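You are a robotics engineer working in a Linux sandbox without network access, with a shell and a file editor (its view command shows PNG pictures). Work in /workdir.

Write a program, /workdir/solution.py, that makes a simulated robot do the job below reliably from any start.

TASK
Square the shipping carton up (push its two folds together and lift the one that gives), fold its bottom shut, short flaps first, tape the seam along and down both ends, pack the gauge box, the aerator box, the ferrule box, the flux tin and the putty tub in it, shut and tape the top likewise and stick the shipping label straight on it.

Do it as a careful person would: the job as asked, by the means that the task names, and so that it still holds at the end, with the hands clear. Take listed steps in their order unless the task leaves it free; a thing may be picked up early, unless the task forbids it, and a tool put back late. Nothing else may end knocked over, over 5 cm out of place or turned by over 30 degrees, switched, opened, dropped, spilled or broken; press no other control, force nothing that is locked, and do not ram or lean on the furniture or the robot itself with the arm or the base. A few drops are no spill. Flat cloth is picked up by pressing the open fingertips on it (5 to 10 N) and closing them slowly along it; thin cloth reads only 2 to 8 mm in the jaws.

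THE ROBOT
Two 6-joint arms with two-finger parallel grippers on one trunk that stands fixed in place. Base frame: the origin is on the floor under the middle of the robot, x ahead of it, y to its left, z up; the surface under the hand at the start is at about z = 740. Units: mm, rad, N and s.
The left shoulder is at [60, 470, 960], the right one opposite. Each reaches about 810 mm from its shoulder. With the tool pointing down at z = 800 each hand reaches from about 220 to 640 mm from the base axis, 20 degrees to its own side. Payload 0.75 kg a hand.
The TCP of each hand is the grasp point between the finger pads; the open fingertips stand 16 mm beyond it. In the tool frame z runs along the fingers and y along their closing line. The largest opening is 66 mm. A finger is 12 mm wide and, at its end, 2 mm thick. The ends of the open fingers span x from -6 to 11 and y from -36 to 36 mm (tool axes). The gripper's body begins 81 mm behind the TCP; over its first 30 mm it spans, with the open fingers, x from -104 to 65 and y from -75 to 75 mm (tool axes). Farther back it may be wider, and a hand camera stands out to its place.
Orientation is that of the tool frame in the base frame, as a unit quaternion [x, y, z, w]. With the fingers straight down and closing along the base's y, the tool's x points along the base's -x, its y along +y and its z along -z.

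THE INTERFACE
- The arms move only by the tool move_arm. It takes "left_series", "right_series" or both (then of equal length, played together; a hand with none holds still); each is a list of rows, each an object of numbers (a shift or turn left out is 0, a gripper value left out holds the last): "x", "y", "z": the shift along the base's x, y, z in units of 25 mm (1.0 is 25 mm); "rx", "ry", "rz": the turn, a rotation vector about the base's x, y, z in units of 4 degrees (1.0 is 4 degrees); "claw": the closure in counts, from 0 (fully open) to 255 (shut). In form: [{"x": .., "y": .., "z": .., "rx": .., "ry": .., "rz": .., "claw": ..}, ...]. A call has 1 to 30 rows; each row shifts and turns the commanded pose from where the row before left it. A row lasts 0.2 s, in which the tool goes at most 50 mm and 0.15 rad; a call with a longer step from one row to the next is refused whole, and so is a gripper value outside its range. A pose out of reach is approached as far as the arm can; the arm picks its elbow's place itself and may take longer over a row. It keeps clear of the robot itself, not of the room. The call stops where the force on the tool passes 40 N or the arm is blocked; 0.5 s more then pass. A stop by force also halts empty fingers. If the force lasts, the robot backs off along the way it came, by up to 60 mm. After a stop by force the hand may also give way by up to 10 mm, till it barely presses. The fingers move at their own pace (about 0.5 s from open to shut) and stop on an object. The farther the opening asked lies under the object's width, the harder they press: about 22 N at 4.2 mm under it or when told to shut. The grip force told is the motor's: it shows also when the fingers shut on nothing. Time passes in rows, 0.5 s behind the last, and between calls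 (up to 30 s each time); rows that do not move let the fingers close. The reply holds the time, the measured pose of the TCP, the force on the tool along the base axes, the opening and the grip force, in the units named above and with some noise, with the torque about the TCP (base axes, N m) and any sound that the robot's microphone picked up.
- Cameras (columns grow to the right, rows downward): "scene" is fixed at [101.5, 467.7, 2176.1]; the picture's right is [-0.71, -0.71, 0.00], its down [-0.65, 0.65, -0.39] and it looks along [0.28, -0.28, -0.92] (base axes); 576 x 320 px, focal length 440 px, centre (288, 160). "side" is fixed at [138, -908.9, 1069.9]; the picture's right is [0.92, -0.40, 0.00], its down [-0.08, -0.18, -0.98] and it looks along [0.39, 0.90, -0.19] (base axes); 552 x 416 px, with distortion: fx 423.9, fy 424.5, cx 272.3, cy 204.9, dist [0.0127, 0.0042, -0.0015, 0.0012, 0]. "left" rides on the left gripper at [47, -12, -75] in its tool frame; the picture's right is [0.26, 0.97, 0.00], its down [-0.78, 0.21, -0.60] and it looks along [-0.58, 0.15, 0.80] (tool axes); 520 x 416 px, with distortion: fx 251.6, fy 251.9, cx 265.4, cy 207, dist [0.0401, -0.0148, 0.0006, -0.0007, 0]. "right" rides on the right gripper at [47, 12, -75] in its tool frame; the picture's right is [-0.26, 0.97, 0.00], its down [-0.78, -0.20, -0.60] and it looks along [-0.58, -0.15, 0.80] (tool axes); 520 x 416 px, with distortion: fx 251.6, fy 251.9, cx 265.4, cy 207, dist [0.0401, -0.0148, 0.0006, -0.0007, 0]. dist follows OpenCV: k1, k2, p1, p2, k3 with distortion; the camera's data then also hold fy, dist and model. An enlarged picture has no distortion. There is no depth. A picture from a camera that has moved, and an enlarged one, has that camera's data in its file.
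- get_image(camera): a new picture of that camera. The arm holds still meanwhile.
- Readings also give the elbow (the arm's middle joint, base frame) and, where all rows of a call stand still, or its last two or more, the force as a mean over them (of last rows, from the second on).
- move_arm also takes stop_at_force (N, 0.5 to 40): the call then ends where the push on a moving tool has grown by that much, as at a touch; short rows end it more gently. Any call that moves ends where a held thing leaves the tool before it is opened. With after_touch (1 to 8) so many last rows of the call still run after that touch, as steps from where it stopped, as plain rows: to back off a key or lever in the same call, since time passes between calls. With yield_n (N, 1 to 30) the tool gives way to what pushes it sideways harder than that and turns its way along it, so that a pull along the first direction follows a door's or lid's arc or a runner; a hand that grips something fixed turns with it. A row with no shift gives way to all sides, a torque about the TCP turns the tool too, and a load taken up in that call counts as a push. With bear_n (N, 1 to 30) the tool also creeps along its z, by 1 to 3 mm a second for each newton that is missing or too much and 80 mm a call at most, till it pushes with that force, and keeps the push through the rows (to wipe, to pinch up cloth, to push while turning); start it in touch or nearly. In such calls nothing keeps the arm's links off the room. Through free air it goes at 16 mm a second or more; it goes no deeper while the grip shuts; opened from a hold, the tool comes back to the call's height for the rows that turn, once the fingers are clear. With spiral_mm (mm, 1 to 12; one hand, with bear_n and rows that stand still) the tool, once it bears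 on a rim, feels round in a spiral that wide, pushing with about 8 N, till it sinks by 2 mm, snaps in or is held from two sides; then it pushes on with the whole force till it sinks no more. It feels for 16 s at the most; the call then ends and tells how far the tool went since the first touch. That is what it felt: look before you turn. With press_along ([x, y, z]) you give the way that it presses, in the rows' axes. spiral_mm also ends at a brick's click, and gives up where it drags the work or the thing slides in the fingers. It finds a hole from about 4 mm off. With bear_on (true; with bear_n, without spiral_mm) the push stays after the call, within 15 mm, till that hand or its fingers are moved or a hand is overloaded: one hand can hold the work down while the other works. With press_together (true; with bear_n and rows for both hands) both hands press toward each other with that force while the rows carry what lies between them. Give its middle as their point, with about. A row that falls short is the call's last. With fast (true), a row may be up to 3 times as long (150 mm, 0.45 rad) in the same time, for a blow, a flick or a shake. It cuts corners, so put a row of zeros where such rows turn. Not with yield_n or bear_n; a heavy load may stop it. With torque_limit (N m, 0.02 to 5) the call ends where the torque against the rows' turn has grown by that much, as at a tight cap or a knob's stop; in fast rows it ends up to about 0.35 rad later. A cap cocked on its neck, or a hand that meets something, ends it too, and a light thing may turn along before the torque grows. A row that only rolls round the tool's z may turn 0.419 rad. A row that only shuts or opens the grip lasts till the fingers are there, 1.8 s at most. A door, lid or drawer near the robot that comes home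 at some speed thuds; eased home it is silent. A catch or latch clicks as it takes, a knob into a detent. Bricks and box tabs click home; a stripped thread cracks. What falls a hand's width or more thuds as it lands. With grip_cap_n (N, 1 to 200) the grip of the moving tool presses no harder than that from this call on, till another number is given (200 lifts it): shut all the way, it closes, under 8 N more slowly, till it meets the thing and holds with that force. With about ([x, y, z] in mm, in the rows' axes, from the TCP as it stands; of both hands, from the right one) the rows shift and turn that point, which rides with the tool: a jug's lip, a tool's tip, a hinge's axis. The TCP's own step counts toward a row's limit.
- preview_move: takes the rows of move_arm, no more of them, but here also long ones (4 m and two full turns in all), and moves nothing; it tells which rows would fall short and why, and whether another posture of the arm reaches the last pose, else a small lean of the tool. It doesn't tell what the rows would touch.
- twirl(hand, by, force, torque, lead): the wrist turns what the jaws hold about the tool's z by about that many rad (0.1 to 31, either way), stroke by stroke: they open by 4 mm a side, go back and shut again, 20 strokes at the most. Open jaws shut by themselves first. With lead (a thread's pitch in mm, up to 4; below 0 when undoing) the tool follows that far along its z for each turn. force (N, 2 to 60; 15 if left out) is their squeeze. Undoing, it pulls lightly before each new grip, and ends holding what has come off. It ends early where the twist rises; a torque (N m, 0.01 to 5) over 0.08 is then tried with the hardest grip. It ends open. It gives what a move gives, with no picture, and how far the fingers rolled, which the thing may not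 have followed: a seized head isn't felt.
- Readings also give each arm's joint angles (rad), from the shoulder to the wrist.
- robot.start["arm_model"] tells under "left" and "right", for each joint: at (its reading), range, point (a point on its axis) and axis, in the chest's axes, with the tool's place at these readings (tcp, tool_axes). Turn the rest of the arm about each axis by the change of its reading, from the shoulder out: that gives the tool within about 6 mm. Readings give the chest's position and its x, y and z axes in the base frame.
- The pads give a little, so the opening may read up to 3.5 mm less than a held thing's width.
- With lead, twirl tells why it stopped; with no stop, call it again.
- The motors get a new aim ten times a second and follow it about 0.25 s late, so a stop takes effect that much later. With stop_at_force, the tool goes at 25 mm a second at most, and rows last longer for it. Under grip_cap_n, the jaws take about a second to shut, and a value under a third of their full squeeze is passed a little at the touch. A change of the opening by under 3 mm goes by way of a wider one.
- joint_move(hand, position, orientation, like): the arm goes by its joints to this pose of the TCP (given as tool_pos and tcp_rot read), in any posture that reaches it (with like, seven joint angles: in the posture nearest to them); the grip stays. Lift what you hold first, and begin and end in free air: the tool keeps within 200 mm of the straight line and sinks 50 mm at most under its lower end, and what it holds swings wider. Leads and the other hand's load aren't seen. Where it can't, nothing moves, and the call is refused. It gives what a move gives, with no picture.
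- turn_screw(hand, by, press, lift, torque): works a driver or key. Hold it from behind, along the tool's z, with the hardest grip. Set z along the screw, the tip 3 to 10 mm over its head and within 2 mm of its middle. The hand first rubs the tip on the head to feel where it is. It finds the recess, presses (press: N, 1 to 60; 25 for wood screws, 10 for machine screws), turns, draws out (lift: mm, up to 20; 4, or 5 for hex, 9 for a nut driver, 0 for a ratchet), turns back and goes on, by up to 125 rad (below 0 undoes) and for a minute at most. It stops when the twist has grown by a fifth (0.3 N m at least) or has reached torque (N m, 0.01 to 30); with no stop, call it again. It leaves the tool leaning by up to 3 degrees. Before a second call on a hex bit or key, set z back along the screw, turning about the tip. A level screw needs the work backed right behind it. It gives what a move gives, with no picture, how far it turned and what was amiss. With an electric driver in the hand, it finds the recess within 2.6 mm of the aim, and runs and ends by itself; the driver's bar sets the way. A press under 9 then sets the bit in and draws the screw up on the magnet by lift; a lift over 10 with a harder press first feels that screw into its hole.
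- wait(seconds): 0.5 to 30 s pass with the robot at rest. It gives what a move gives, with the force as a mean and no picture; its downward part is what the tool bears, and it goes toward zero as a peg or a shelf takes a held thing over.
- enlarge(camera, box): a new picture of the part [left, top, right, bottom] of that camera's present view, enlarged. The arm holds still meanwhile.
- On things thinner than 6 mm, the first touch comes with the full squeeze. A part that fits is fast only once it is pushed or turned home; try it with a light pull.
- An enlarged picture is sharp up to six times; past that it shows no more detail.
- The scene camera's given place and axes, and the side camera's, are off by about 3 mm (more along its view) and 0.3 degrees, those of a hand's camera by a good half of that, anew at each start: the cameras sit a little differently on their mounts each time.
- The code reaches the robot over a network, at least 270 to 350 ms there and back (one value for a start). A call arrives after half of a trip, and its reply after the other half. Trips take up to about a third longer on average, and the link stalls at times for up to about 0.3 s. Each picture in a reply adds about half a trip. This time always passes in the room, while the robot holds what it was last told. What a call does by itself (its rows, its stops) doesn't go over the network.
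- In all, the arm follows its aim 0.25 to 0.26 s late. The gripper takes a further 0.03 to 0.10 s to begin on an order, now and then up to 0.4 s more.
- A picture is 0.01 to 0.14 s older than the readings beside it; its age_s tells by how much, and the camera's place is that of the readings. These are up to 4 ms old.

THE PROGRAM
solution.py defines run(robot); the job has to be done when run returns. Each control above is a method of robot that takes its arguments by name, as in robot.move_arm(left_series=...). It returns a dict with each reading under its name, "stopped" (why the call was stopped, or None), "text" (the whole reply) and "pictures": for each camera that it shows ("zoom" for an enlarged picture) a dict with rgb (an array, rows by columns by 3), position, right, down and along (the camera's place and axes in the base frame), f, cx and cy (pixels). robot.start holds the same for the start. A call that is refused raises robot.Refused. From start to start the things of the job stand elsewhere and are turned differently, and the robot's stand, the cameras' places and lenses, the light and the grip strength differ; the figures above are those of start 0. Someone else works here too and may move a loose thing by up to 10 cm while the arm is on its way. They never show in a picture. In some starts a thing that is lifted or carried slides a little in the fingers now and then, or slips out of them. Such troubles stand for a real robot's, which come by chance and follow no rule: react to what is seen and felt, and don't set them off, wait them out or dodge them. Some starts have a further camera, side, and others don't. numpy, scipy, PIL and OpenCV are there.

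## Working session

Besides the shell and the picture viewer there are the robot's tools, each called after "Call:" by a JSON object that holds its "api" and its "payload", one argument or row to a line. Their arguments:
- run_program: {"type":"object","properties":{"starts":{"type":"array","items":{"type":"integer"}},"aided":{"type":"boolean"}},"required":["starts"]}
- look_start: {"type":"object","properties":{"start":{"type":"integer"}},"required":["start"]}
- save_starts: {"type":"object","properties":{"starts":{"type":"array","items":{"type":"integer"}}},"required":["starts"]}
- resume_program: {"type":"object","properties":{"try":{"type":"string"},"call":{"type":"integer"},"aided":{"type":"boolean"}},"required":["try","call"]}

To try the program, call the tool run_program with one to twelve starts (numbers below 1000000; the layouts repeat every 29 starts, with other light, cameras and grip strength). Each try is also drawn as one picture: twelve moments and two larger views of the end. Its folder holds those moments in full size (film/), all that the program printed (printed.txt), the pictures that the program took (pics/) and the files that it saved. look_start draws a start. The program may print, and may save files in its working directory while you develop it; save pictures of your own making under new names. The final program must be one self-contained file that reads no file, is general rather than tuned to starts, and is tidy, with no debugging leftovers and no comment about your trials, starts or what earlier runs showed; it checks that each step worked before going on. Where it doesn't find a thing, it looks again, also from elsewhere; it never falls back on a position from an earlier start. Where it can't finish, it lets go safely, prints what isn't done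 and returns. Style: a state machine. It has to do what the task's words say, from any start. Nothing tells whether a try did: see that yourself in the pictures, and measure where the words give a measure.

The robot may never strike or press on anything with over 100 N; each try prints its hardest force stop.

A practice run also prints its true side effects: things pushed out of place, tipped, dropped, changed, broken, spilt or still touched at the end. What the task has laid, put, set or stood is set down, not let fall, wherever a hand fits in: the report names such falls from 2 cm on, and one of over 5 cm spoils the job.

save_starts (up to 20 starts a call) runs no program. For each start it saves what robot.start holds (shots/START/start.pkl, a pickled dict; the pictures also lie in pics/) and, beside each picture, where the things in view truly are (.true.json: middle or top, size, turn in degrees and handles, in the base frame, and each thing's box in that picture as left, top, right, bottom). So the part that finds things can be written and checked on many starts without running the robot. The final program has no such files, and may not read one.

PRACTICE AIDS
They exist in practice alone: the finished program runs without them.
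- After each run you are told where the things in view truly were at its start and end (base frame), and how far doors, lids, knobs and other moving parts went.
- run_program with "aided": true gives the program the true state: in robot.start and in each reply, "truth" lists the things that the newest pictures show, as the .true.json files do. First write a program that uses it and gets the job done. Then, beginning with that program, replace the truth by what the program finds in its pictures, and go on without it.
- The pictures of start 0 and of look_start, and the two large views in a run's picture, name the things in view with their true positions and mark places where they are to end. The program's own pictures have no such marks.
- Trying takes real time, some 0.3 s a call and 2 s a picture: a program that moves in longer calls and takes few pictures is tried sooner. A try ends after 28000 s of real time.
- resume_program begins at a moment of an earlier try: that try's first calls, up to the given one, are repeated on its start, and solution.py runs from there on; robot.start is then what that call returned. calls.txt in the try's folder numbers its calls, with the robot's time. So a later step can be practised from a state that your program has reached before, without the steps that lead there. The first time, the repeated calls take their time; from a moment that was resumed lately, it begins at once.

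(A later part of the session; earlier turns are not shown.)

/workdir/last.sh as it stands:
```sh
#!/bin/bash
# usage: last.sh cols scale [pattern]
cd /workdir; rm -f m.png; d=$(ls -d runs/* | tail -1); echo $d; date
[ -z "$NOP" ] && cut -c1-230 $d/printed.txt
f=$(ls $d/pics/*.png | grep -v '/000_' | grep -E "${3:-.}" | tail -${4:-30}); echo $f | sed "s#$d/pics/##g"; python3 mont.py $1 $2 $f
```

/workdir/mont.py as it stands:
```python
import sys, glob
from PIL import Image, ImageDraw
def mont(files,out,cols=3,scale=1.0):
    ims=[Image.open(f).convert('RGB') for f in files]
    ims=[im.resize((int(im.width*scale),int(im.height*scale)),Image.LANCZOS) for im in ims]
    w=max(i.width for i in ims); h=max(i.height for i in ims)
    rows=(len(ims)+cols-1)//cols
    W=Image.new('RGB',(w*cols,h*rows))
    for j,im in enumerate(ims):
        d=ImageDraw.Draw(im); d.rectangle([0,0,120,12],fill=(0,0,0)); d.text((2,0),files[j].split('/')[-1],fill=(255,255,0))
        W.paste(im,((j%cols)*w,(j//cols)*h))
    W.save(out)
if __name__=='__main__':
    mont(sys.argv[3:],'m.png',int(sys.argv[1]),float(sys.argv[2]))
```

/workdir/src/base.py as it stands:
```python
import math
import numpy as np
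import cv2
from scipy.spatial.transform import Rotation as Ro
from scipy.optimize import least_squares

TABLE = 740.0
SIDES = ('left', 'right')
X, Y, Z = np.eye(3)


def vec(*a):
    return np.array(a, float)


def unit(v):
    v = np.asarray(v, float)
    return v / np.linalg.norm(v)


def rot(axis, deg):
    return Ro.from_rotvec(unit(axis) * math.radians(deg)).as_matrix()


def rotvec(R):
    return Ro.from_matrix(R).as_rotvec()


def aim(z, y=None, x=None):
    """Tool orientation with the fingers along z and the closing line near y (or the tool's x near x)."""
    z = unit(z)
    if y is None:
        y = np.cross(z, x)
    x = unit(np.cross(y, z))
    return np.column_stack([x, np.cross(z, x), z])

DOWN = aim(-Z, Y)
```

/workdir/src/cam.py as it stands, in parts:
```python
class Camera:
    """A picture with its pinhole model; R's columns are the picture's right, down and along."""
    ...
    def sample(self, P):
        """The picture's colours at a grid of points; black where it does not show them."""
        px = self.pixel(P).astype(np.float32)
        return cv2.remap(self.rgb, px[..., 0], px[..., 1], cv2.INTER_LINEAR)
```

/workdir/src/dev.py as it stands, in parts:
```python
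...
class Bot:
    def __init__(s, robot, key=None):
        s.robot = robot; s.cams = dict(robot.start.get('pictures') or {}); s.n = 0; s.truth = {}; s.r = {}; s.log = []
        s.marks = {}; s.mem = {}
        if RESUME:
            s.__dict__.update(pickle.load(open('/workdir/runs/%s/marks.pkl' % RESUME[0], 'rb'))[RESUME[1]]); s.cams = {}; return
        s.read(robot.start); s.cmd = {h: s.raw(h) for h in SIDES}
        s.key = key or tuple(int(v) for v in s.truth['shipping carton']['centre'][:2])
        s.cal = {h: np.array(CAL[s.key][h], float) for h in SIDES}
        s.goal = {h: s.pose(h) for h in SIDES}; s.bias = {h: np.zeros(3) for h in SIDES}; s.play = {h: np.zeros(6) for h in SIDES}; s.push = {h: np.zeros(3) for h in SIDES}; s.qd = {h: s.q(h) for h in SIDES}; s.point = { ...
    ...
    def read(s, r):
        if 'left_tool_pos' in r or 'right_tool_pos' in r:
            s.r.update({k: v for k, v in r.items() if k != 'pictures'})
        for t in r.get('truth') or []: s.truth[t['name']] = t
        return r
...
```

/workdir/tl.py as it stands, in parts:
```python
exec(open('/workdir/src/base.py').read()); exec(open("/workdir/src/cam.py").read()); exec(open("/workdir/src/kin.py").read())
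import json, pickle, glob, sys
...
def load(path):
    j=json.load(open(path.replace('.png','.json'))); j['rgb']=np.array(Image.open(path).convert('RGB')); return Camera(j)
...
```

```bash
cd /workdir; python3 dryr.py 2>&1 | tail -40; cat exp/sq2.py exp/e12.py exp/e13.py
```

```text
enter left 0 [ 0.39  0.09  1.84 -0.    1.22  0.39] 0.24
[ 0.36  0.1   1.81 -0.03  1.23  0.27]
enter left 0 [ 0.32  0.67  1.19  0.99  1.55 -1.9 ] 0.24
enter right 0 [ 0.81 -0.09  2.35 -1.11 -0.26  0.95] 0.13
enter left 0 [0.62 0.59 0.98 0.35 1.52 1.69] 0.2
enter right 0 [0.91 0.21 1.59 0.07 1.   2.94] -0.02
MARK splayed 334
enter left 0 [ 0.41 -0.01  1.79 -0.    1.37  0.41] 0.23
gauge box -218 275 758.0 168.0 0
Traceback (most recent call last):
  File "/workdir/dryr.py", line 28, in <module>
    ns['DRY'] = True; ns['run'](Rob())
                      ~~~~~~~~~^^^^^^^
  File "<string>", line 387, in run
  File "<string>", line 376, in pack
  File "<string>", line 342, in glide
ValueError: min() iterable argument is empty
def theta(b): b.pic('scene'); b.carton(); return b.truth['shipping carton left wall']['now']
def spread(b, forces, top, hold, S=50):
    o, u, v = frame(b)
    RL = aim(-Z * sin(50) + u * cos(50), x=v)
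    stop = lambda shift, F=(0, 0, 0), up=0: pt(o + (shift - 121) * u + (4 + up) * Z, RL, (5, 0, 16), F)
    def fold(th, r=170): return o + (120 + S) * u + 4 * Z + r * (u * cos(th) + Z * sin(th))
    RR = lambda el: aim(-Z * sin(el) - u * cos(el), x=u)
    push = lambda th, el, F=(0, 0, 0), out=0, r=170: pt(fold(th, r) + out * u + 4 * min(1, th / 40) * (u * sin(th) - Z * cos(th)), RR(el), (-4, 0, 10), F)
    b.enter('left', [up(stop(-10), 150), stop(0), stop(S)]); b.enter('right', [up(push(2, 60, out=15), 150), push(2, 60), push(2, 82), push(70, 45), push(100, 40)])
    b.path({'left': [stop(-10, up=20)], 'right': [up(push(2, 60, out=15), 20)]}, claw={'left': 255}); b.settle()
    b.path({'left': [stop(-10, -2 * Z)], 'right': [up(push(2, 60, out=15), 1)]}, step=8, still=1)
    b.go('left', *stop(S, -2 * Z + 3 * u), step=10); b.go('left', *stop(S, -18 * Z + 10 * u), step=10, still=1)
    diag = lambda th, f: -f * unit((240 + 170 * cos(th)) * u + 170 * sin(th) * Z)
    for F in forces:
        b.path({'right': [push(2, 60, out=10), push(2, 60, -4 * u)]}, step=6, still=1)
        b.path({'right': [push(th, el, -f * F * u) for f, th, el in ((.7, 3, 62), (1, 4, 66), (1, 6, 72), (1, 8, 76), (.9, 12, 76))]}, step=5, turn=2, still=1); b.show(f'pushed{F}', ['right'])
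        if theta(b) > 6: break
        b.go('right', *push(12, 76, out=15))
    A = [t for t in (18, 28, 38, 50, 62, 72, 80, 90, 100, 110) if t <= top]
    arc = lambda t: push(t, np.interp(t, [12, 38], [76, 45]), diag(t, np.interp(t, [18, 38, 70, 100], [6, 2, 3, 5])), r=np.interp(t, [30, 60], [170, 158]))
    b.path({'right': [arc(t) for t in A]}, step=10, still=1); b.show('arc', ['right']); b.zp('side', o + 45 * u + 70 * Z, 330); b.carton()
    if hold: b.call('wait', seconds=hold)
    b.path({'right': [push(t, 45, r=150) for t in np.linspace(top, 25, 6)[1:]] + [push(22, 45, r=190)], 'left': [stop(S, -4 * Z)]}, step=12)
    b.path({'right': [up(push(22, 45, r=190), 120)], 'left': [stop(S - 15, up=20), stop(S - 40, up=150)]}); theta(b)
def flap(h, A, M, th, be, s=110, r=62, back=0, tool=None, tau=None):
    u, v, k = M.T; d = u * cos(th) + k * sin(th); n = (k * cos(th) - u * sin(th)) * SIGN[h]; tb = be if tool is None else tool
    fl = -1 if h == 'right' and tau is None else 1; tau = (17 if h == 'right' else 0) if tau is None else tau
    R = aim((v * cos(tb) - n * sin(tb)) * cos(tau) - d * sin(tau), x=-d * fl)
    return (A + (h == 'right') * 233 * u + s * d + 1.75 * n - 47.5 * v + r * (n * sin(be) - v * cos(be)) - back * R[:, 2], R)
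def stand(b, C1, a1, over=138):
    th = b.truth['shipping carton left wall']['now']; o, u, v = frame(b); A = o - 116.5 * u + 3.5 * Z; M = np.column_stack([u, v, Z])
    look = lambda P, w=330: (b.zp('side', P, w), b.carton())
    da = math.degrees(math.atan2(np.cross(u, vec(cos(a1), sin(a1), 0))[2], u @ vec(cos(a1), sin(a1), 0)))
    def turned(h, k, th=None, lift=0, back=0):
        th = np.interp(k, [.3, .6, 1], [t1, max(t1, 70), 90]) if th is None else th
        N = rot(Z, da * k - max(0, th - 90) * .9) @ rot(u, -90 * k) @ M; c = (o + 81.5 * u * cos(t1)) * (1 - k) + C1 * k; c[2] = TABLE + lift + 136 * sin(90 * k) + 85 * cos(90 * k) * sin(th)
        return flap(h, c - 116.5 * N[:, 0] - 81.5 * (N[:, 0] * cos(th) + N[:, 2] * sin(th)), N, th, 15 + 5 * k if h == 'left' else 15 - 5 * k, back=back)
    tilt = np.interp(th, [20, 60], [35, 15]); t1 = max(th, 62)
    first = lambda back: flap('left', A, M, th, 0, r=78, back=back, tool=tilt)
    rest = lambda h: [turned(h, k, lift=15) for k in (0, .3, .6, 1)] + [turned(h, 1, over, 15)]
    b.enter('left', [up(first(50), 100), first(50), first(0), flap('left', A, M, t1, 15)] + rest('left'))
    b.go('left', *first(45), claw={'left': 70}); b.settle(['left']); b.go('left', *first(0), step=8, still=1); b.show('in', ['left']); look(o - 100 * v + 50 * Z, 200)
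    b.go('left', *flap('left', A, M, th, tilt * .6, tool=tilt, r=68), step=8); b.claw('left', 255); b.show('shut', ['left'])
    b.path({'left': [flap('left', A, M, t, np.interp(t, [th, t1 + .1], [tilt, 15]), r=66) for t in np.linspace(th, t1, 5)]}, step=12, still=1); b.show('raised', ['left']); look(o + 50 * Z)
    second = lambda back: flap('right', A, M, t1, 0, r=62, back=back, tool=15)
    b.enter('right', [up(second(70), 80), second(70), second(0)] + rest('right'))
    b.go('right', *second(60), claw={'right': 0}); b.settle(['right']); b.go('right', *second(0), step=10); b.go('right', *flap('right', A, M, t1, 15), claw={'right': 255}, step=5, still=2); b.show('both'); look(o + 50 * Z)
    both = lambda *a, **k: {h: [turned(h, *a, **k)] for h in SIDES}
    b.path({h: [turned(h, k, lift=15) for k in (0, .15, .3, .5)] for h in SIDES}, step=15, turn=5); b.show('half'); look(C1 + 140 * Z)
    b.path({h: [turned(h, k, lift=15) for k in (.7, .85, 1)] for h in SIDES}, step=15, turn=5); b.show('hang'); look(C1 + 140 * Z)
    b.path({h: [turned(h, 1, t, 15) for t in np.linspace(90, over, 5)] for h in SIDES}, step=15, turn=5, still=2); b.show('over'); theta(b)
    b.path({h: [turned(h, 1, t, 15) for t in np.linspace(over, 90, 5)] for h in SIDES}, step=15, turn=5)
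    b.path(both(1, lift=-2), step=5, still=1); b.path(both(1, lift=-2), claw={h: 100 for h in SIDES}, still=2); b.path(both(1, back=50), step=15); look(C1 + 140 * Z); b.mark('upright')

def place(b, C1, a1):
    C, u, v = box(b); th = b.truth['shipping carton left wall']['now']; da = math.degrees(math.atan2(np.cross(u, vec(cos(a1), sin(a1), 0))[2], u @ vec(cos(a1), sin(a1), 0)))
    def at(h, k, be, lift=0, back=0):
        uu = rot(Z, da * k) @ u; N = np.column_stack([uu, -Z, np.cross(Z, uu)]); t = th + (90 - th) * k; c = C + k * (C1 - C) * vec(1, 1, 0) + lift * Z
        return flap(h, c - 116.5 * uu - 81.5 * (uu * cos(t) + N[:, 2] * sin(t)), N, t, be, s=81.5, back=back, tau=-10)
    b.path({h: [(vec(330, SIGN[h] * 280, 1080), b.goal[h][1])] for h in SIDES})
    for h in SIDES: b.enter(h, [(vec(330, SIGN[h] * 280, 1080), at(h, 0, 15)[1]), at(h, 0, 15, back=75), at(h, 0, 15), at(h, 1, 20)]); b.go(h, *at(h, 0, 15, back=75))
    b.path({h: [at(h, 0, 12, back=45)] for h in SIDES}, claw={h: 0 for h in SIDES}); b.settle(); b.path({h: [at(h, 0, 12)] for h in SIDES}, step=10); b.path({h: [at(h, 0, 12)] for h in SIDES}, claw={h: 255 for h in SIDES}, still=3); b.show('regrip')
    b.path({h: [at(h, 0, 15, 12), at(h, 1, 20, 12), at(h, 1, 20, -2)] for h in SIDES}, step=12, turn=4, still=1); b.path({h: [at(h, 1, 20, -2)] for h in SIDES}, claw={h: 50 for h in SIDES}, still=2)
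    b.path({h: [at(h, 1, 20, back=50)] for h in SIDES}, step=15); b.zp('side', C1 + 140 * Z, 300); b.carton(); b.mark('placed')
def ang(b, name): return b.truth[f'shipping carton {name} flap']['now']
def lean(d, e): return aim(d * cos(e) - Z * sin(e), x=-(d * sin(e) + Z * cos(e)))
def close(b, end='bottom'):
    C, u, v = box(b); O = vec(C[0], C[1], C[2] + 50.5); look = lambda: (b.zp('side', O, 200), b.carton()); see = lambda: (b.pic('scene'), b.carton())
    P = lambda i, j, z: O + i * u + j * v + z * Z
    def L(d, j, z, g, F=0, e=45): return pt(P(d - 116.5, j, z), lean(u, e), (9, 0, 16), -F * Z) + (g,)
    def Rs(d, z, g=66): return pt(P(116.5 - d + g / 2, 33, z), lean(v, 65), (2, 0, 16)) + (g,)
    def Rl(j, z, F=0, i=35, e=45): return pt(P(i, j - 83, z), lean(v, e), (6, 0, 16), -F * Z) + (30,)
    arc = [(-18, 60), (-4, 60), (22, 54), (35, 33), (32, 10), (25, -6)]
    squeeze = [Rs(35, -33), Rs(19, -33, 21)]
    near = [Rl(-22, 60), Rl(-4, 60), Rl(22, 57), Rl(42, 43), Rl(52, 22), Rl(50, 3.5, 8)]
    far = [L(25, 83 - 33 - j, z, 66, F) for j, z, F in ((-25, 58, 0), (20, 58, 0), (42, 44, 0), (52, 22, 0), (50, 3.5, 10))]
    b.enter('left', [L(-70, 38, 130, 20), L(-18, 38, 60, 20), L(25, 38, -10, 20)] + far); b.enter('right', [Rs(-40, 150), Rs(-30, 60)] + squeeze + [Rs(35, 130), Rl(-30, 130)] + near)
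    b.path({'left': [L(-40, 38, 60, 20), L(-18, 38, 60, 20)], 'right': [Rs(-40, 60), Rs(-28, 60)]}); b.settle()
    b.path({'left': [L(d, 38, z, 20) for d, z in arc], 'right': [Rs(d - 3 - 8 * max(0, z - 36) / 24, z) for d, z in arc]}, step=12, still=1); b.show('short'); look()
    b.path({'left': [L(22, 38, -12, 20, 10)]}, step=6)
    b.path({'right': squeeze[:1]}, step=8, still=1); b.show('deep'); see()
    b.path({'right': squeeze[1:]}, step=2, still=2); b.show('squeeze', ['right']); look(); b.call('wait', seconds=15); b.carton()
    b.path({'right': [Rs(35, -33), Rs(35, 20), Rs(35, 125)]}, step=15); see()
    if ang(b, 'right ' + end) < 84 and not DRY: return False
    b.mark('shorts')
    b.path({'right': [Rl(-30, 125), near[0]]}); b.settle(['right'])
    b.path({'right': near[1:]}, step=8, still=1); b.show('near'); look()
    if ang(b, 'front ' + end) < 80 and not DRY: return False
    b.path({'left': [L(20, 38, 8, 20), L(-30, 38, 40, 20), L(-30, 75, 58, 66), far[0]]}, step=20)
    b.path({'left': far[1:]}, step=8, still=1); b.show('far'); look()
    if ang(b, 'back ' + end) < 80 and not DRY: return False
    b.path({'right': [Rl(40, 40), Rl(-60, 120)]}); see(); b.mark('hold'); return True
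def run(robot):
    global RESUME
    RESUME = ('018_start15', 'placed') if not DRY else None; b = Bot(robot)
    try:
        if close(b): take_gun(b, 52); tape(b, -25)
    finally: b.save()
DRY = False
def ang(b, name): return b.truth[f'shipping carton {name} flap']['now']
def lean(d, e): return aim(d * cos(e) - Z * sin(e), x=-(d * sin(e) + Z * cos(e)))
class Top:
    def __init__(s, b):
        s.C, s.u, s.v = box(b); s.O = s.C + 50.5 * Z
    def P(s, i, j, z): return s.O + i * s.u + j * s.v + z * Z
def squeeze(b, gap, sg=-1):
    k = Top(b); u, v = k.u, k.v
    def Rs(d, z, g=66): return pt(k.P(sg * (116.5 - d + g / 2), 33, z), lean(v, 65), (2, 0, 16)) + (g,)
    b.path({'right': [Rs(35, 125), Rs(35, 40)]}); b.settle(['right']); b.path({'right': [Rs(35, -33)]}, step=10, still=1)
    b.path({'right': [Rs(gap - 2, -33, gap)]}, step=3, still=2); b.show('squeeze', ['right']); b.call('wait', seconds=12); b.pic('scene'); b.carton()
    b.path({'right': [Rs(35, -33), Rs(35, 20), Rs(35, 125)]}, step=15)
def longs(b, end='bottom'):
    k = Top(b); u, v = k.u, k.v; look = lambda: (b.zp('side', k.O, 200), b.carton())
    def at(h, a, r=60, F=0, out=0):
        i = -SIGN[h] * v; n = Z * sin(a) - i * cos(a); p = k.O - 83 * i + r * (Z * cos(a) + i * sin(a)) + (2 + out) * n
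        if h == 'left': return pt(p - 45 * u + n * 8 * cos(a), lean(u, 45), (9 * sin(a), 0, 16), -F * n) + (0,)
        return pt(p - 55 * u, lean(v, 45), (6 * sin(a), 0, 16), -F * n) + (40,)
    b.path({h: [up(at(h, 0, out=20), 65), at(h, 0, out=20), at(h, 0, out=8)] for h in SIDES}); b.settle()
    b.path({h: [at(h, 0, F=2), at(h, 15, F=5), at(h, 30, F=6)] for h in SIDES}, step=8, still=3); b.show('long30'); look()
    if min(ang(b, 'front ' + end), ang(b, 'back ' + end)) < 20 and not DRY:
        b.path({h: [at(h, 0, out=20), up(at(h, 0, out=20), 65)] for h in SIDES}, step=15); b.by('left', -150 * u); return False
    b.path({h: [at(h, a, r, F) for a, r, F in ((45, 60, 6), (60, 60, 6), (75, 58, 7), (90, 55, 9))] for h in SIDES}, step=8, still=1); b.show('long90'); look(); b.call('wait', seconds=12)
    b.path({h: [at(h, 70, F=3), at(h, 45), at(h, 35), up(at(h, 35), 50)] for h in SIDES}, step=12); b.by('right', -120 * v + 30 * Z); b.mark('long')
    k = Top(b); L = lambda z, F=0: pt(k.P(-85, 0, z), lean(u, 45), (9, 0, 16), -F * Z) + (66,)
    b.path({'left': [L(100), L(70)]}); b.settle(['left']); b.path({'left': [L(30, 4), L(3.5, 14)]}, step=8, still=1); b.show('hold', ['left']); look(); b.mark('hold')
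    return min(ang(b, 'front ' + end), ang(b, 'back ' + end)) > 84
def run(robot):
    global RESUME
    RESUME = ('020_start15', 'shorts') if not DRY else None; b = Bot(robot)
    try:
        k = Top(b)
        if DRY: b.enter('left', [(k.P(-100, 38, 30), lean(k.u, 45))]); b.enter('right', [(k.P(100, 38, 130), lean(k.v, 65))])
        b.path({'left': [(k.P(-125, 38, 40), lean(k.u, 45)), (k.P(-230, 110, 110), lean(k.u, 45))]})
        for gap in (40, 34, 29, 24, 20):
            squeeze(b, gap)
            if longs(b): take_gun(b, 52); tape(b, -25); break
            if 'long' in b.marks: break
    finally: b.save()
DRY = False
```

Call:
{"api": "resume_program", "payload": {
  "try": "032_start15",
  "call": 271,
  "aided": true
}}

```text
start 15: the program crashed; ended at 847 s after 142 calls; force stops 0; side effects: sold putty on the floor; sold putty was dropped, not set down; picture: runs/033_start15/film.png
truly, at the start (base frame, mm): shipping carton middle [488.0, -7.0, 742.0], turned -87.0 degrees; gauge box middle [335.0, 358.0, 758.0], turned 168.0 degrees; shipping carton inside top [443.0, -10.0, 828.0], turned -87.0 degrees; aerator box middle [601.0, 275.0, 755.0], turned -17.0 degrees; ferrule box middle [498.0, 234.0, 754.0], turned 122.0 degrees; flux tin middle [503.0, 367.0, 752.0], turned -37.0 degrees; putty tub middle [379.0, 246.0, 759.0], turned 8.0 degrees; shipping label middle [698.0, -391.0, 815.0], turned -83.0 degrees; shipping carton front bottom flap middle [394.0, -12.0, 742.0], turned to 0.0 degrees (shut 90.0, open 0.0); shipping carton left bottom flap middle [396.0, 23.0, 749.0], turned to 0.0 degrees (shut 90.0, open 0.0); shipping carton back bottom flap middle [402.0, -182.0, 752.0], turned to 0.0 degrees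 (shut 90.0, open 0.0); shipping carton left wall middle [486.0, 28.0, 749.0], turned to 2.0 degrees (shut 90.0, open 0.0); shipping carton right bottom flap middle [408.0, -217.0, 745.0], turned to -0.0 degrees (shut 90.0, open 0.0); shipping carton back wall middle [496.0, -177.0, 752.0], turned to 178.0 degrees (shut 90.0, open 0.0); shipping carton right wall middle [498.0, -212.0, 745.0], turned to 2.0 degrees (shut 90.0, open 0.0); shipping carton left top flap middle [576.0, 32.0, 749.0], turned to 0.0 degrees (shut 90.0, open 0.0)
truly, at the end (base frame, mm): shipping carton middle [355.0, -14.0, 792.0], turned 152.0 degrees; gauge box middle [380.0, 100.0, 765.0], turned 62.0 degrees; shipping carton inside top [395.0, 63.0, 748.0], turned 152.0 degrees; aerator box middle [601.0, 275.0, 755.0], turned -17.0 degrees; ferrule box middle [397.0, 18.0, 760.0], turned -118.0 degrees; flux tin middle [503.0, 367.0, 752.0], turned -37.0 degrees; shipping label middle [698.0, -391.0, 815.0], turned -83.0 degrees; shipping carton back top flap middle [452.0, 171.0, 868.0], turned to -55.1 degrees (shut 90.0, open 0.0); shipping carton right top flap middle [287.0, 120.0, 882.0], turned to -0.3 degrees (shut 90.0, open 0.0); shipping carton back wall middle [435.0, 140.0, 793.0], turned to 90.2 degrees (shut 90.0, open 0.0); shipping carton right wall middle [287.0, 120.0, 793.0], turned to 89.8 degrees (shut 90.0, open 0.0); shipping carton front top flap middle [339.0, -44.0, 869.0], turned to -52.5 degrees (shut 90.0, open 0.0); shipping carton back bottom flap middle [415.0, 102.0, 742.0], turned to 89.9 degrees (shut 90.0, open 0.0); shipping carton right bottom flap middle [326.0, 100.0, 746.0], turned to 89.7 degrees (shut 90.0, open 0.0); shipping carton left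 top flap middle [503.0, 6.0, 882.0], turned to -0.2 degrees (shut 90.0, open 0.0); red tape gun middle [457.0, -481.0, 769.0], turned 10.0 degrees
truly, parts that move: shipping carton front bottom flap turns from 90 (shut) to 0 (open) degrees: 0 at the start, 0 to 89.9 on the way, 89.9 at the end; shipping carton left bottom flap turns from 90 (shut) to 0 (open) degrees: 0 at the start, 0 to 90 on the way, 89.7 at the end; shipping carton back bottom flap turns from 90 (shut) to 0 (open) degrees: 0 at the start, 0 to 90.3 on the way, 89.9 at the end; shipping carton left wall turns from 90 (shut) to 0 (open) degrees: 2 at the start, 2 to 89.8 on the way, 89.8 at the end; shipping carton right bottom flap turns from 90 (shut) to 0 (open) degrees: -0 at the start, -0 to 90 on the way, 89.7 at the end; shipping carton back wall turns from 90 (shut) to 0 (open) degrees: 178 at the start, 90.2 to 178 on the way, 90.2 at the end; shipping carton right wall turns from 90 (shut) to 0 (open) degrees: 2 at the start, 2 to 89.8 on the way, 89.8 at the end; shipping carton left top flap turns from 90 (shut) to 0 (open) degrees: 0 at the start, -0.2 to 0 on the way, -0.2 at the end
-13.0, 793.0], 152.0, 90]
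[361] put l p[380. 104. 787.] e[ 4.  1. -0.] r[ 2.  1. -0.] F[-3.  4.  2.] T[-0.1 -0.  -0.1] w62.5
    bb=90 bt=-55 fb=90 ft=-52 lb=90 lw=90 rb=90 [[355.0, -13.0, 793.0], 152.0, 90]
gauge box -31 30 764.0 62.0 6
[374] putty tub l p[321. 549. 779.] e[-2. -0. -1.] r[-0.  1. -1.] F[ 1. -1. -0.] T[ 0.  -0.1 -0.2] w0.0
    bb=90 bt=-55 fb=90 ft=-52 lb=90 lw=90 rb=90 [[355.0, -13.0, 793.0], 152.0, 90]
[384] put l p[342.  36. 790.] e[ 1. -2.  1.] r[1. 0. 0.] F[0. 2. 4.] T[-0.1  0.1  0.1] w62.4
    bb=90 bt=-55 fb=90 ft=-52 lb=90 lw=90 rb=90 [[355.0, -13.0, 793.0], 152.0, 90]
putty tub -292 400 27.0 -13.0 88
[396] ferrule box l p[426. 453. 768.] e[-2.  0. -2.] r[0. 2. 0.] F[-5.  1.  2.] T[ 0.1 -0.1  0.1] w39.5
    bb=90 bt=-55 fb=90 ft=-52 lb=90 lw=90 rb=90 [[355.0, -13.0, 793.0], 152.0, 90]
[407] put l p[401.  16. 780.] e[-0. -2.  1.] r[1. 0. 0.] F[ 6. -7.  6.] T[-0.4  0.2 -0.1] w47.4
    bb=90 bt=-55 fb=90 ft=-52 lb=90 lw=90 rb=90 [[355.0, -14.0, 792.0], 152.0, 90]
ferrule box 22 -34 760.0 -118.0 6
Traceback (most recent call last):
  File "solution.py", line 387, in run
    b.by(h, 120 * Z); carry(b, (400, 70), -28); splay(b); b.mark('splayed'); b.enter(h, [(vec(380, 330, 1000), DOWN)]); pack(b)
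                                                                                                                        ~~~~^^^
  File "solution.py", line 375, in pack
    H = pick(b, name); W = b.truth[name]['size'][1]; b.go(h, b.goal[h][0] * vec(1, 1, 0) + 980 * Z); C, u, v = box(b); R = aim(-Z, x=np.sign(j) * v); F = vec(C[0], C[1], 747 + H + 2 + z)
  File "solution.py", line 350, in pick
    Rs = [aim(-Z, x=vec(cos(a), sin(a), 0)) for a in yaws]; R = min(Rs, key=lambda R: min(abs(q[5]) for q in postures(h, p, R) if q[4] > 0))
                                                                ~~~^^^^^^^^^^^^^^^^^^^^^^^^^^^^^^^^^^^^^^^^^^^^^^^^^^^^^^^^^^^^^^^^^^^^^^^^^
  File "solution.py", line 350, in <lambda>
    Rs = [aim(-Z, x=vec(cos(a), sin(a), 0)) for a in yaws]; R = min(Rs, key=lambda R: min(abs(q[5]) for q in postures(h, p, R) if q[4] > 0))
                                                                                      ~~~^^^^^^^^^^^^^^^^^^^^^^^^^^^^^^^^^^^^^^^^^^^^^^^^^^
ValueError: min() iterable argument is empty
```

```bash
cd /workdir; ./last.sh 4 0.7 'zoom|left' 12 | head -90; cat exp/gun.py exp/flip.py
```

```text
runs/033_start15
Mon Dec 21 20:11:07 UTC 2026
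enter left 0 [ 0.39  0.09  1.84 -0.    1.22  0.39] 0.25
[ 0.39  0.09  1.81 -0.03  1.25  0.3 ]
[281] ferrule box l p[495. 182. 764.] e[-3.  2. -6.] r[-0.  1. -0.] F[ 9. -6. -0.] T[0.  0.2 0. ] w39.9
[288] put l p[430. 460. 773.] e[-0. -0.  1.] r[-1.  2. -1.] F[-0. -0.  2.] T[-0.  -0.1 -0. ] w65.9
[297] putty tub l p[378. 247. 778.] e[-1.  1. -2.] r[-0.  0. -0.] F[0. 2. 1.] T[-0.1 -0.1 -0.1] w53.2
[304] put l p[322. 482. 782.] e[2. 2. 0.] r[-2.  2. -1.] F[-3. -1.  3.] T[ 0.  -0.2  0.1] w66.1
     ['heard: thud']
[313] gauge box l p[335. 358. 777.] e[-0. -0. -1.] r[-0. -0. -0.] F[ 2. -1.  9.] T[-0.   0.4  0. ] w53.5
[320] put l p[417. 374. 783.] e[ 7. -1.  3.] r[-1.  1. -1.] F[ 3. -0.  2.] T[ 0.1  0.1 -0.1] w66.0
    bb=90 fb=90 lb=90 lw=90 rb=90 [[360.0, -60.0, 793.0], 152.0, 90]
enter left 0 [ 0.32  0.67  1.19  0.99  1.55 -1.9 ] 0.24
enter right 0 [ 0.8  -0.09  2.35 -1.11 -0.26  0.95] 0.13
[330] carried l p[455. 167. 818.] e[8. 7. 4.] r[-1.  2.  0.] F[-2. 15.  4.] T[ 0.   0.  -0.2] w66.0
[330] carried r p[358. -18. 819.] e[6. 2. 6.] r[-0.  1. -0.] F[-12. -21.  11.] T[-0.1  0.2  0.4] w66.0
    bb=90 fb=90 lb=90 lw=90 rb=90 [[360.0, -4.0, 793.0], 152.0, 90]
enter left 0 [0.52 0.47 1.19 0.35 1.47 1.57] 0.2
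enter right 0 [0.98 0.36 1.37 0.04 1.07 3.03] -0.1
    bb=90 bt=-101 fb=90 ft=-96 lb=90 lw=90 rb=90 [[354.0, -14.0, 792.0], 152.0, 90]
MARK splayed 342
enter left 0 [ 0.41 -0.01  1.79 -0.    1.37  0.41] 0.24
[350] gauge box l p[416. 373. 777.] e[ 0.  2. -1.] r[ 1.  1. -0.] F[ 2. -1.  4.] T[-0.2  0.1 -0.1] w53.4
    bb=90 bt=-55 fb=90 ft=-52 lb=90 lw=90 rb=90 [[355.0, -13.0, 793.0], 152.0, 90]
[361] put l p[380. 104. 787.] e[ 4.  1. -0.] r[ 2.  1. -0.] F[-3.  4.  2.] T[-0.1 -0.  -0.1] w62.5
    bb=90 bt=-55 fb=90 ft=-52 lb=90 lw=90 rb=90 [[355.0, -13.0, 793.0], 152.0, 90]
gauge box -31 30 764.0 62.0 6
[374] putty tub l p[321. 549. 779.] e[-2. -0. -1.] r[-0.  1. -1.] F[ 1. -1. -0.] T[ 0.  -0.1 -0.2] w0.0
    bb=90 bt=-55 fb=90 ft=-52 lb=90 lw=90 rb=90 [[355.0, -13.0, 793.0], 152.0, 90]
[384] put l p[342.  36. 790.] e[ 1. -2.  1.] r[1. 0. 0.] F[0. 2. 4.] T[-0.1  0.1  0.1] w62.4
    bb=90 bt=-55 fb=90 ft=-52 lb=90 lw=90 rb=90 [[355.0, -13.0, 793.0], 152.0, 90]
putty tub -292 400 27.0 -13.0 88
[396] ferrule box l p[426. 453. 768.] e[-2.  0. -2.] r[0. 2. 0.] F[-5.  1.  2.] T[ 0.1 -0.1  0.1] w39.5
    bb=90 bt=-55 fb=90 ft=-52 lb=90 lw=90 rb=90 [[355.0, -13.0, 793.0], 152.0, 90]
[407] put l p[401.  16. 780.] e[-0. -2.  1.] r[1. 0. 0.] F[ 6. -7.  6.] T[-0.4  0.2 -0.1] w47.4
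    bb=90 bt=-55 fb=90 ft=-52 lb=90 lw=90 rb=90 [[355.0, -14.0, 792.0], 152.0, 90]
ferrule box 22 -34 760.0 -118.0 6
Traceback (most recent call last):
  File "solution.py", line 387, in run
    b.by(h, 120 * Z); carry(b, (400, 70), -28); splay(b); b.mark('splayed'); b.enter(h, [(vec(380, 330, 1000), DOWN)]); pack(b)
                                                                                                                        ~~~~^^^
  File "solution.py", line 375, in pack
    H = pick(b, name); W = b.truth[name]['size'][1]; b.go(h, b.goal[h][0] * vec(1, 1, 0) + 980 * Z); C, u, v = box(b); R = aim(-Z, x=np.sign(j) * v); F = vec(C[0], C[1], 747 + H + 2 + z)
  File "solution.py", line 350, in pick
    Rs = [aim(-Z, x=vec(cos(a), sin(a), 0)) for a in yaws]; R = min(Rs, key=lambda R: min(abs(q[5]) for q in postures(h, p, R) if q[4] > 0))
                                                                ~~~^^^^^^^^^^^^^^^^^^^^^^^^^^^^^^^^^^^^^^^^^^^^^^^^^^^^^^^^^^^^^^^^^^^^^^^^^
  File "solution.py", line 350, in <lambda>
    Rs = [aim(-Z, x=vec(cos(a), sin(a), 0)) for a in yaws]; R = min(Rs, key=lambda R: min(abs(q[5]) for q in postures(h, p, R) if q[4] > 0))
                                                                                      ~~~^^^^^^^^^^^^^^^^^^^^^^^^^^^^^^^^^^^^^^^^^^^^^^^^^^
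ValueError: min() iterable argument is empty
323_zoom.png 392_zoom.png 414_zoom.png 416_left.png 437_zoom.png 439_left.png 460_zoom.png 462_left.png
def glide(b, h, p, R, via=None):
    """joint-space path to (p, R) in the same wrist branch"""
    q0 = b.q(h); q1 = min(postures(h, p, R), key=lambda k: np.abs(k - q0).sum() + 5 * (k[4] * q0[4] < 0)); n = int(np.abs(q1 - q0).max() / .12) + 2; W = []
    for t in np.linspace(0, 1, n)[1:]:
        q = q0 + (q1 - q0) * t
        if via is not None: q = q + np.array(via) * math.sin(math.pi * t)
        W.append(forward(h, q)[:2])
    print('glide', q0, q1, [(w[0] + w[1] @ b.point[h]).round() for w in W[::5]]); return b.path({h: W})
def take_gun(b, gam=48):
    h = 'right'; g = vec(cos(10), sin(10), 0); R = aim(-Z * sin(gam) + g * cos(gam), x=g); b.pic('scene'); H = np.array(b.truth['red tape gun']['handles'][0])
    b.go(h, vec(330, -420, 1050)); R0 = aim(-Z * sin(70) + g * cos(70), x=g)
    b.jump(h, H + 170 * Z, R0, near=vec(0, 0, 2.5, .5, .6, 2.6)); print(b.q(h))
    b.go(h, H + 170 * Z + 20 * g - 40 * Y, R, step=20, turn=4); b.go(h, H + 75 * Z - 25 * Y + 10 * g, R, step=15); print(b.q(h)); b.pic(h)
    H = np.array(b.truth['red tape gun']['handles'][0]); P = H + 40 * g - 2 * Z
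    b.go(h, P + 50 * Z, R, claw={h: 0}); b.settle([h]); b.go(h, P, step=10); b.settle([h]); b.claw(h, 255); b.show('shut', [h])
    b.path({h: [(P + 60 * Z - 15 * Y, R), (P + 200 * Z - 40 * Y, R)]}, step=15, still=3); print(b.q(h)); b.pic(h); t = b.truth['red tape gun']; print(t)
    p1, R1 = b.pose(h); G = rot(Z, t['yaw']) @ rot(Y, t['tilt']); b.point[h] = R1.T @ (np.array(t['centre']) + G @ vec(141.5, -50.5, 0) - p1); b.mem['Gt'] = R1.T @ G; print(b.point[h]); b.mark('gun')
def gunpose(b, c, t, phi, F=(0, 0, 0)):
    w = np.cross(Z, t); gu = rot(w, -phi) @ -Z; R = np.column_stack([gu, np.cross(w, gu), w]) @ b.mem['Gt'].T
    return (c - R @ b.point['right'], R, np.array(F, float))
def tape(b, p0=-3):
    h = 'right'; C, u, v = box(b); O = vec(C[0], C[1], C[2] + 54.2); t = -u
    P = lambda s, z, phi, F=(0, 0, 0): gunpose(b, O + s * t + z * Z, t, phi, F)
    def look(s, w=150, z=0):
        b.show('', [h]); b.zp('side', O + s * t + z * Z, w); b.carton(); print('   ', {k: (v if 'gun' not in k else (v['centre'], v['yaw'], v['tilt'])) for k, v in b.truth.items() if 'tape' in k})
    glide(b, h, *P(-165, 20, -25)[:2], via=(0, -.1, -.1, 0, 0, 0))
    b.path({h: [P(-165, -30, -15), P(-148, -55, p0)]}, step=15); b.settle([h]); b.mark('ready')
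    b.go(h, *P(-130, -55, p0, 4 * t), step=4, still=3); look(-130, 100, -30)
    b.path({h: [P(-130, -30, p0 - 4, 4 * t), P(-130, -10, -12, 4 * t)]}, step=4, still=1); look(-130, 100, -10)
    b.path({h: [P(-127, 6, -15, 3 * t - 2 * Z), P(-116, 12, -17, 2 * t - 5 * Z), P(-40, 12, -20, 2 * t - 6 * Z)]}, step=5, still=1); look(-100); b.mark('half')
    g = b.goal['left']; d = rot(Z, -50) @ u; L = lambda z, F=0: pt(O - 15 * u + 64 * v + z * Z, lean(d, 38), (9, 0, 16), -F * Z) + (0,)
    b.path({'left': [(g[0] + 25 * Z, g[1]), (g[0] + 40 * Z - 40 * u + 70 * v, g[1]), L(35)]}, step=15); b.settle(['left']); b.path({'left': [L(0, 16)]}, step=8, still=1); b.show('side', ['left']); look(0, 220); b.mark('side')
    b.go(h, *P(105, 12, -40, 2 * t - 6 * Z), step=6, still=1); look(60, 200)
    b.path({h: [P(120, 12, -45, 2 * t - 5 * Z), P(129, 4, -48, -2 * t - 3 * Z), P(130, -10, -50, -4 * t - 2 * Z), P(130, -66, -50, -4 * t - 2 * Z)]}, step=4, still=1); look(125, 100, -30); b.mark('end')
    for s, z, phi in ((130, -66, -40), (134, -66, -31), (137, -64, -23)):
        b.go(h, *P(s, z, phi, -6 * t - 2 * Z), step=4, turn=2, still=1); look(125, 100, -30)
    b.go(h, *P(170, -50, -30), step=5, still=1); look(125, 130, -30); b.zp('scene', O, 150); b.mark('cut')
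def heard(r): return [l[7:] for l in r['text'].split('\n') if l.startswith('heard')]
def cut(b):
    h = 'right'; C, u, v = box(b); O = vec(C[0], C[1], C[2] + 54.2); t = -u; w = np.cross(Z, t); off = vec(-29, -10, 0)
    def step(s, z, phi, F, pic=False, free=(1, 1, 0), **k):
        p, R, F = gunpose(b, O + (s + off[0]) * t + off[1] * w + (z + off[2]) * Z, t, phi, F)
        r = b.go(h, p, R, F, **k); p, R = b.pose(h); c = p + R @ b.point[h] - O; G = R @ b.mem['Gt']
        e = vec(c @ t - s, c @ w, c[2] - z); off[:3] -= .7 * e * np.array(free)
        print(b.n, (s, z, phi), 'roller', vec(c @ t, c @ w, c[2]).round(), 'phi', round(math.degrees(math.atan2(G[:, 0] @ t, -G[2, 0]))), heard(r))
        if pic: b.zp('side', O + (c @ t) * t + (c[2] - 5) * Z, 100)
        return 'snap' in r['text']
    step(146, 10, -50, 3 * t, step=5, free=(1, 1, 0))
    step(146, -10, -56, 1 * t - 3 * Z, free=(0, 1, 0), step=5)
    step(132, -10, -58, -3 * t - 3 * Z, free=(0, 1, 0), step=4)
    step(132, -27, -58, -4 * t - 3 * Z, True, free=(0, 1, 0), step=4)
    step(146, -32, -52, 1 * t - 3 * Z, free=(0, 1, 1), step=4)
    step(148, -64, -40, 1 * t - 3 * Z, True, free=(0, 1, 1), step=4)
    for s in (142, 136, 130):
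        if step(s, -64, -40, - 3 * Z, True, free=(0, 1, 0), step=4, turn=2): break
    step(175, -60, -45, 0 * Z, True, step=5); step(190, 0, -45, 0 * Z, step=8); step(150, 70, -30, 0 * Z, step=15, free=(0, 0, 0)); b.by(h, 200 * w + 20 * Z)
def give_gun(b, gam=48):
    h = 'right'; g = vec(cos(10), sin(10), 0); R = aim(-Z * sin(gam) + g * cos(gam), x=g); P = vec(355, -474, 769) if False else b.mem['H'] + 40 * g - 2 * Z
    b.point[h] = vec(0, 0, 16); glide(b, h, P + 200 * Z - 40 * Y, R, via=(0, -.1, -.1, 0, 0, 0)); b.path({h: [(P + 80 * Z - 15 * Y, R), (P + 50 * Z, R)]}, step=15); b.settle([h]); b.go(h, P + 2 * Z, step=6, still=1)
    b.claw(h, 0); b.path({h: [(P + 75 * Z - 25 * Y, R), (P + 200 * Z - 40 * Y, R)]}); b.pic('scene'); print(b.truth['red tape gun'])
def flip(b, C1, y1, N=9):
    C, u, v = box(b); y0 = b.truth['shipping carton']['yaw']; C0 = C - 15 * Z; C1 = vec(*C1, 740 + 54.2 + 15)
    def at(h, k, fl, sg, F=N, out=0, dz=0):
        a = y0 + (y1 - y0) * k; u = vec(cos(a), sin(a), 0); v = np.cross(Z, u); Q = rot(v, sg * 180 * k); e = 35 * cos(180 * k); n = SIGN[h] * v
        R = aim(-n * cos(e) - Q @ Z * sin(e), y=fl * Q @ u); p = C0 + (C1 - C0) * k + Z * (dz + 80 * max(0, sin(180 * k)) ** .5) + (85 + out) * n
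        return pt(p, R, (2.5 + 8.5 * np.clip(-R[:, 0] @ n * 4, -1, 1), 0, 16), -F * n)
    K = np.linspace(0, 1, 13); score = lambda h, fl, sg: max([ease(h, [at(h, k, fl, sg)[:2] for k in K], q) for q in postures(h, *at(h, 0, fl, sg)[:2])] + [-1])
    S = {(h, fl, sg): score(h, fl, sg) for h in SIDES for fl in (1, -1) for sg in (1, -1)}; print({k: round(float(x), 2) for k, x in S.items()})
    sg = max((1, -1), key=lambda sg: min(max(S[h, 1, sg], S[h, -1, sg]) for h in SIDES)); fl = {h: max((1, -1), key=lambda f: S[h, f, sg]) for h in SIDES}
    A = lambda h, k, **kw: at(h, k, fl[h], sg, **kw); look = lambda: (b.zp('side', C + 20 * Z, 300), b.carton(), b.show('flip'))
    for h in SIDES: b.enter(h, [A(h, 0, F=0, out=60, dz=120), A(h, 0, F=0, out=40)] + [A(h, k) for k in K])
    b.path({h: [A(h, 0, F=0, out=40, dz=20) + (66,), A(h, 0, F=0, out=12)] for h in SIDES}); b.settle()
    b.path({h: [A(h, 0, F=0), A(h, 0)] for h in SIDES}, step=5, still=1); look()
    b.path({h: [A(h, 0, dz=30)] + [A(h, k) for k in K[1:7]] for h in SIDES}, step=15, turn=5); look()
    b.path({h: [A(h, k) for k in K[7:-1]] + [A(h, 1, dz=25)] for h in SIDES}, step=15, turn=5); look()
    b.path({h: [A(h, 1, dz=-4)] for h in SIDES}, step=5, still=1); b.path({h: [A(h, 1, F=0, out=10), A(h, 1, F=0, out=50, dz=30), A(h, 1, F=0, out=60, dz=170)] for h in SIDES}, step=15); look(); b.mark('flipped')
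```

View /workdir/runs/033_start15/film.png

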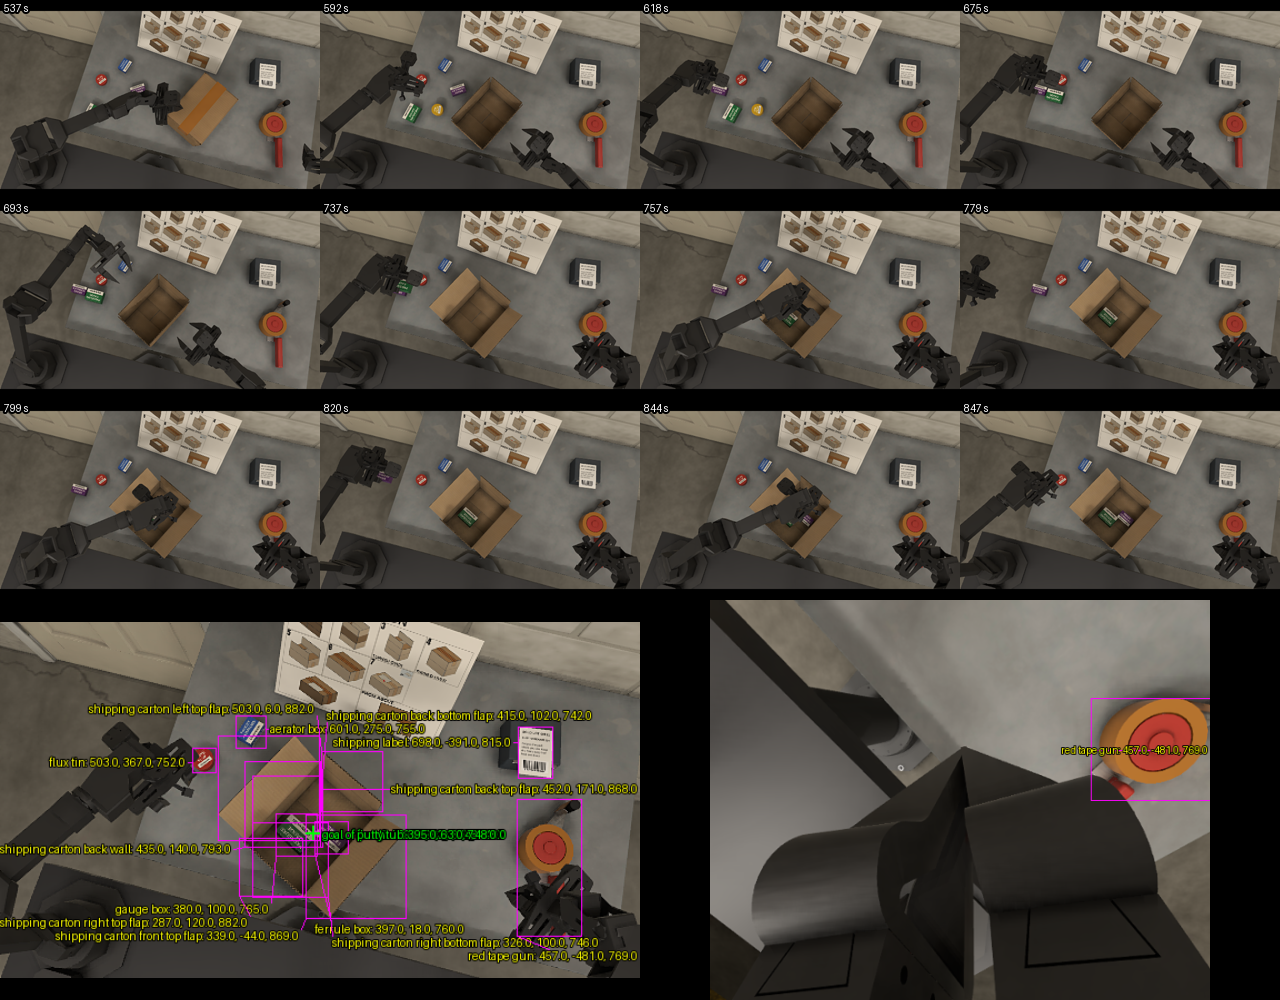

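View /workdir/m.png

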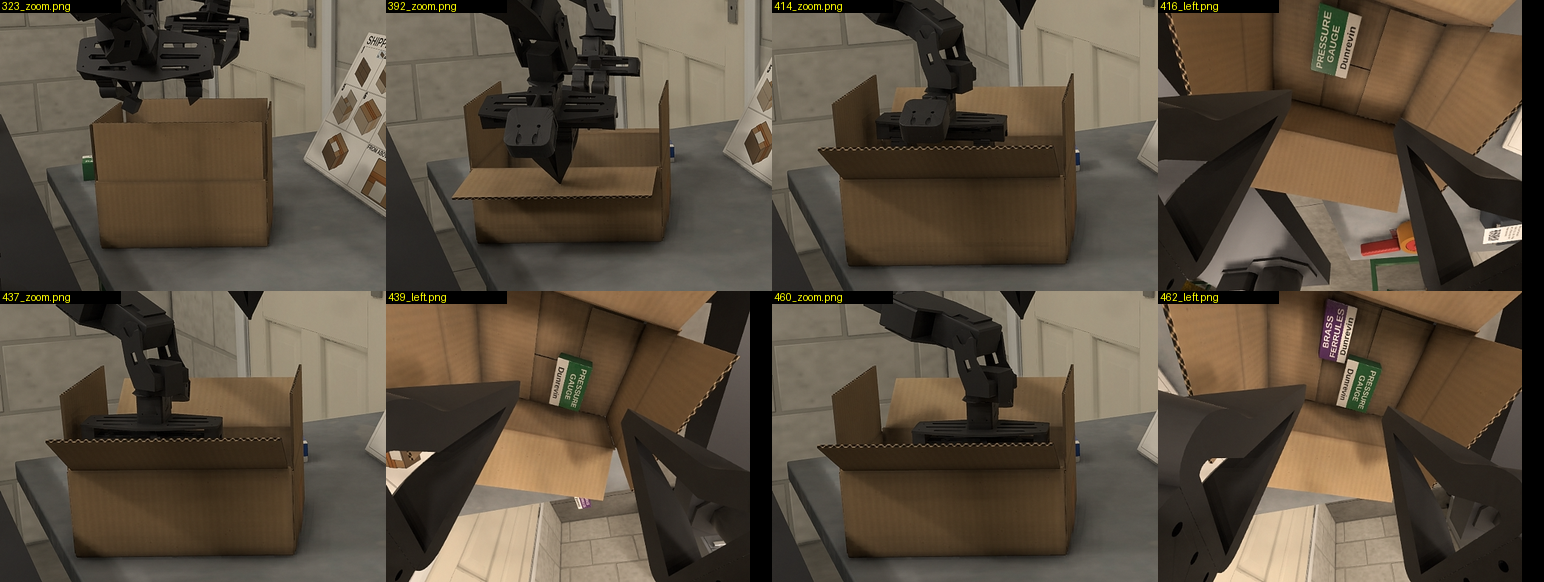

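```bash
cd /workdir; cat tl.py; cat > t16.py <<'E'
import pickle, json, numpy as np, cv2
exec(open('src/base.py').read()); exec(open('src/cam.py').read())
tiles=[]
for s in range(0,29):
    st=pickle.load(open(f'shots/{s}/start.pkl','rb')); c=Camera(st['pictures']['scene'])
    xs=np.arange(950,100,-5.); ys=np.arange(750,-750,-5.); G=np.stack(np.broadcast_arrays(xs[:,None],ys[None,:],740.),-1)
    im=c.sample(G)
    for x in (300,500,700):
        for y in (-500,0,400,500): cv2.circle(im,(int((750-y)/5),int((950-x)/5)),1,(0,255,255),-1)
    cv2.putText(im,str(s),(2,14),0,.5,(255,255,0)); tiles.append(im)
tiles.append(tiles[0]*0)
cv2.imwrite('m0.png',np.vstack([np.hstack(tiles[i:i+5]) for i in range(0,30,5)])[...,::-1])
E
python3 t16.py
```

```text
exec(open('/workdir/src/base.py').read()); exec(open("/workdir/src/cam.py").read()); exec(open("/workdir/src/kin.py").read())
import json, pickle, glob, sys
from PIL import Image
np.set_printoptions(suppress=True, linewidth=200, precision=2)
def load(path):
    j=json.load(open(path.replace('.png','.json'))); j['rgb']=np.array(Image.open(path).convert('RGB')); return Camera(j)
def grid(o,u,v,ur,vr,res=1.0):
    a=np.arange(ur[0],ur[1],res); b=np.arange(vr[1],vr[0],-res)
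    return o+a[None,:,None]*u+b[:,None,None]*v
def tile(ims,cols,out='m.png'):
    h=max(i.shape[0] for i in ims); w=max(i.shape[1] for i in ims); rows=(len(ims)+cols-1)//cols
    W=np.zeros((rows*h,cols*w,3),np.uint8)
    for k,i in enumerate(ims):
        if i.ndim==2: i=np.dstack([i]*3)
        W[(k//cols)*h:(k//cols)*h+i.shape[0],(k%cols)*w:(k%cols)*w+i.shape[1]]=i
    Image.fromarray(W).save(out)
```

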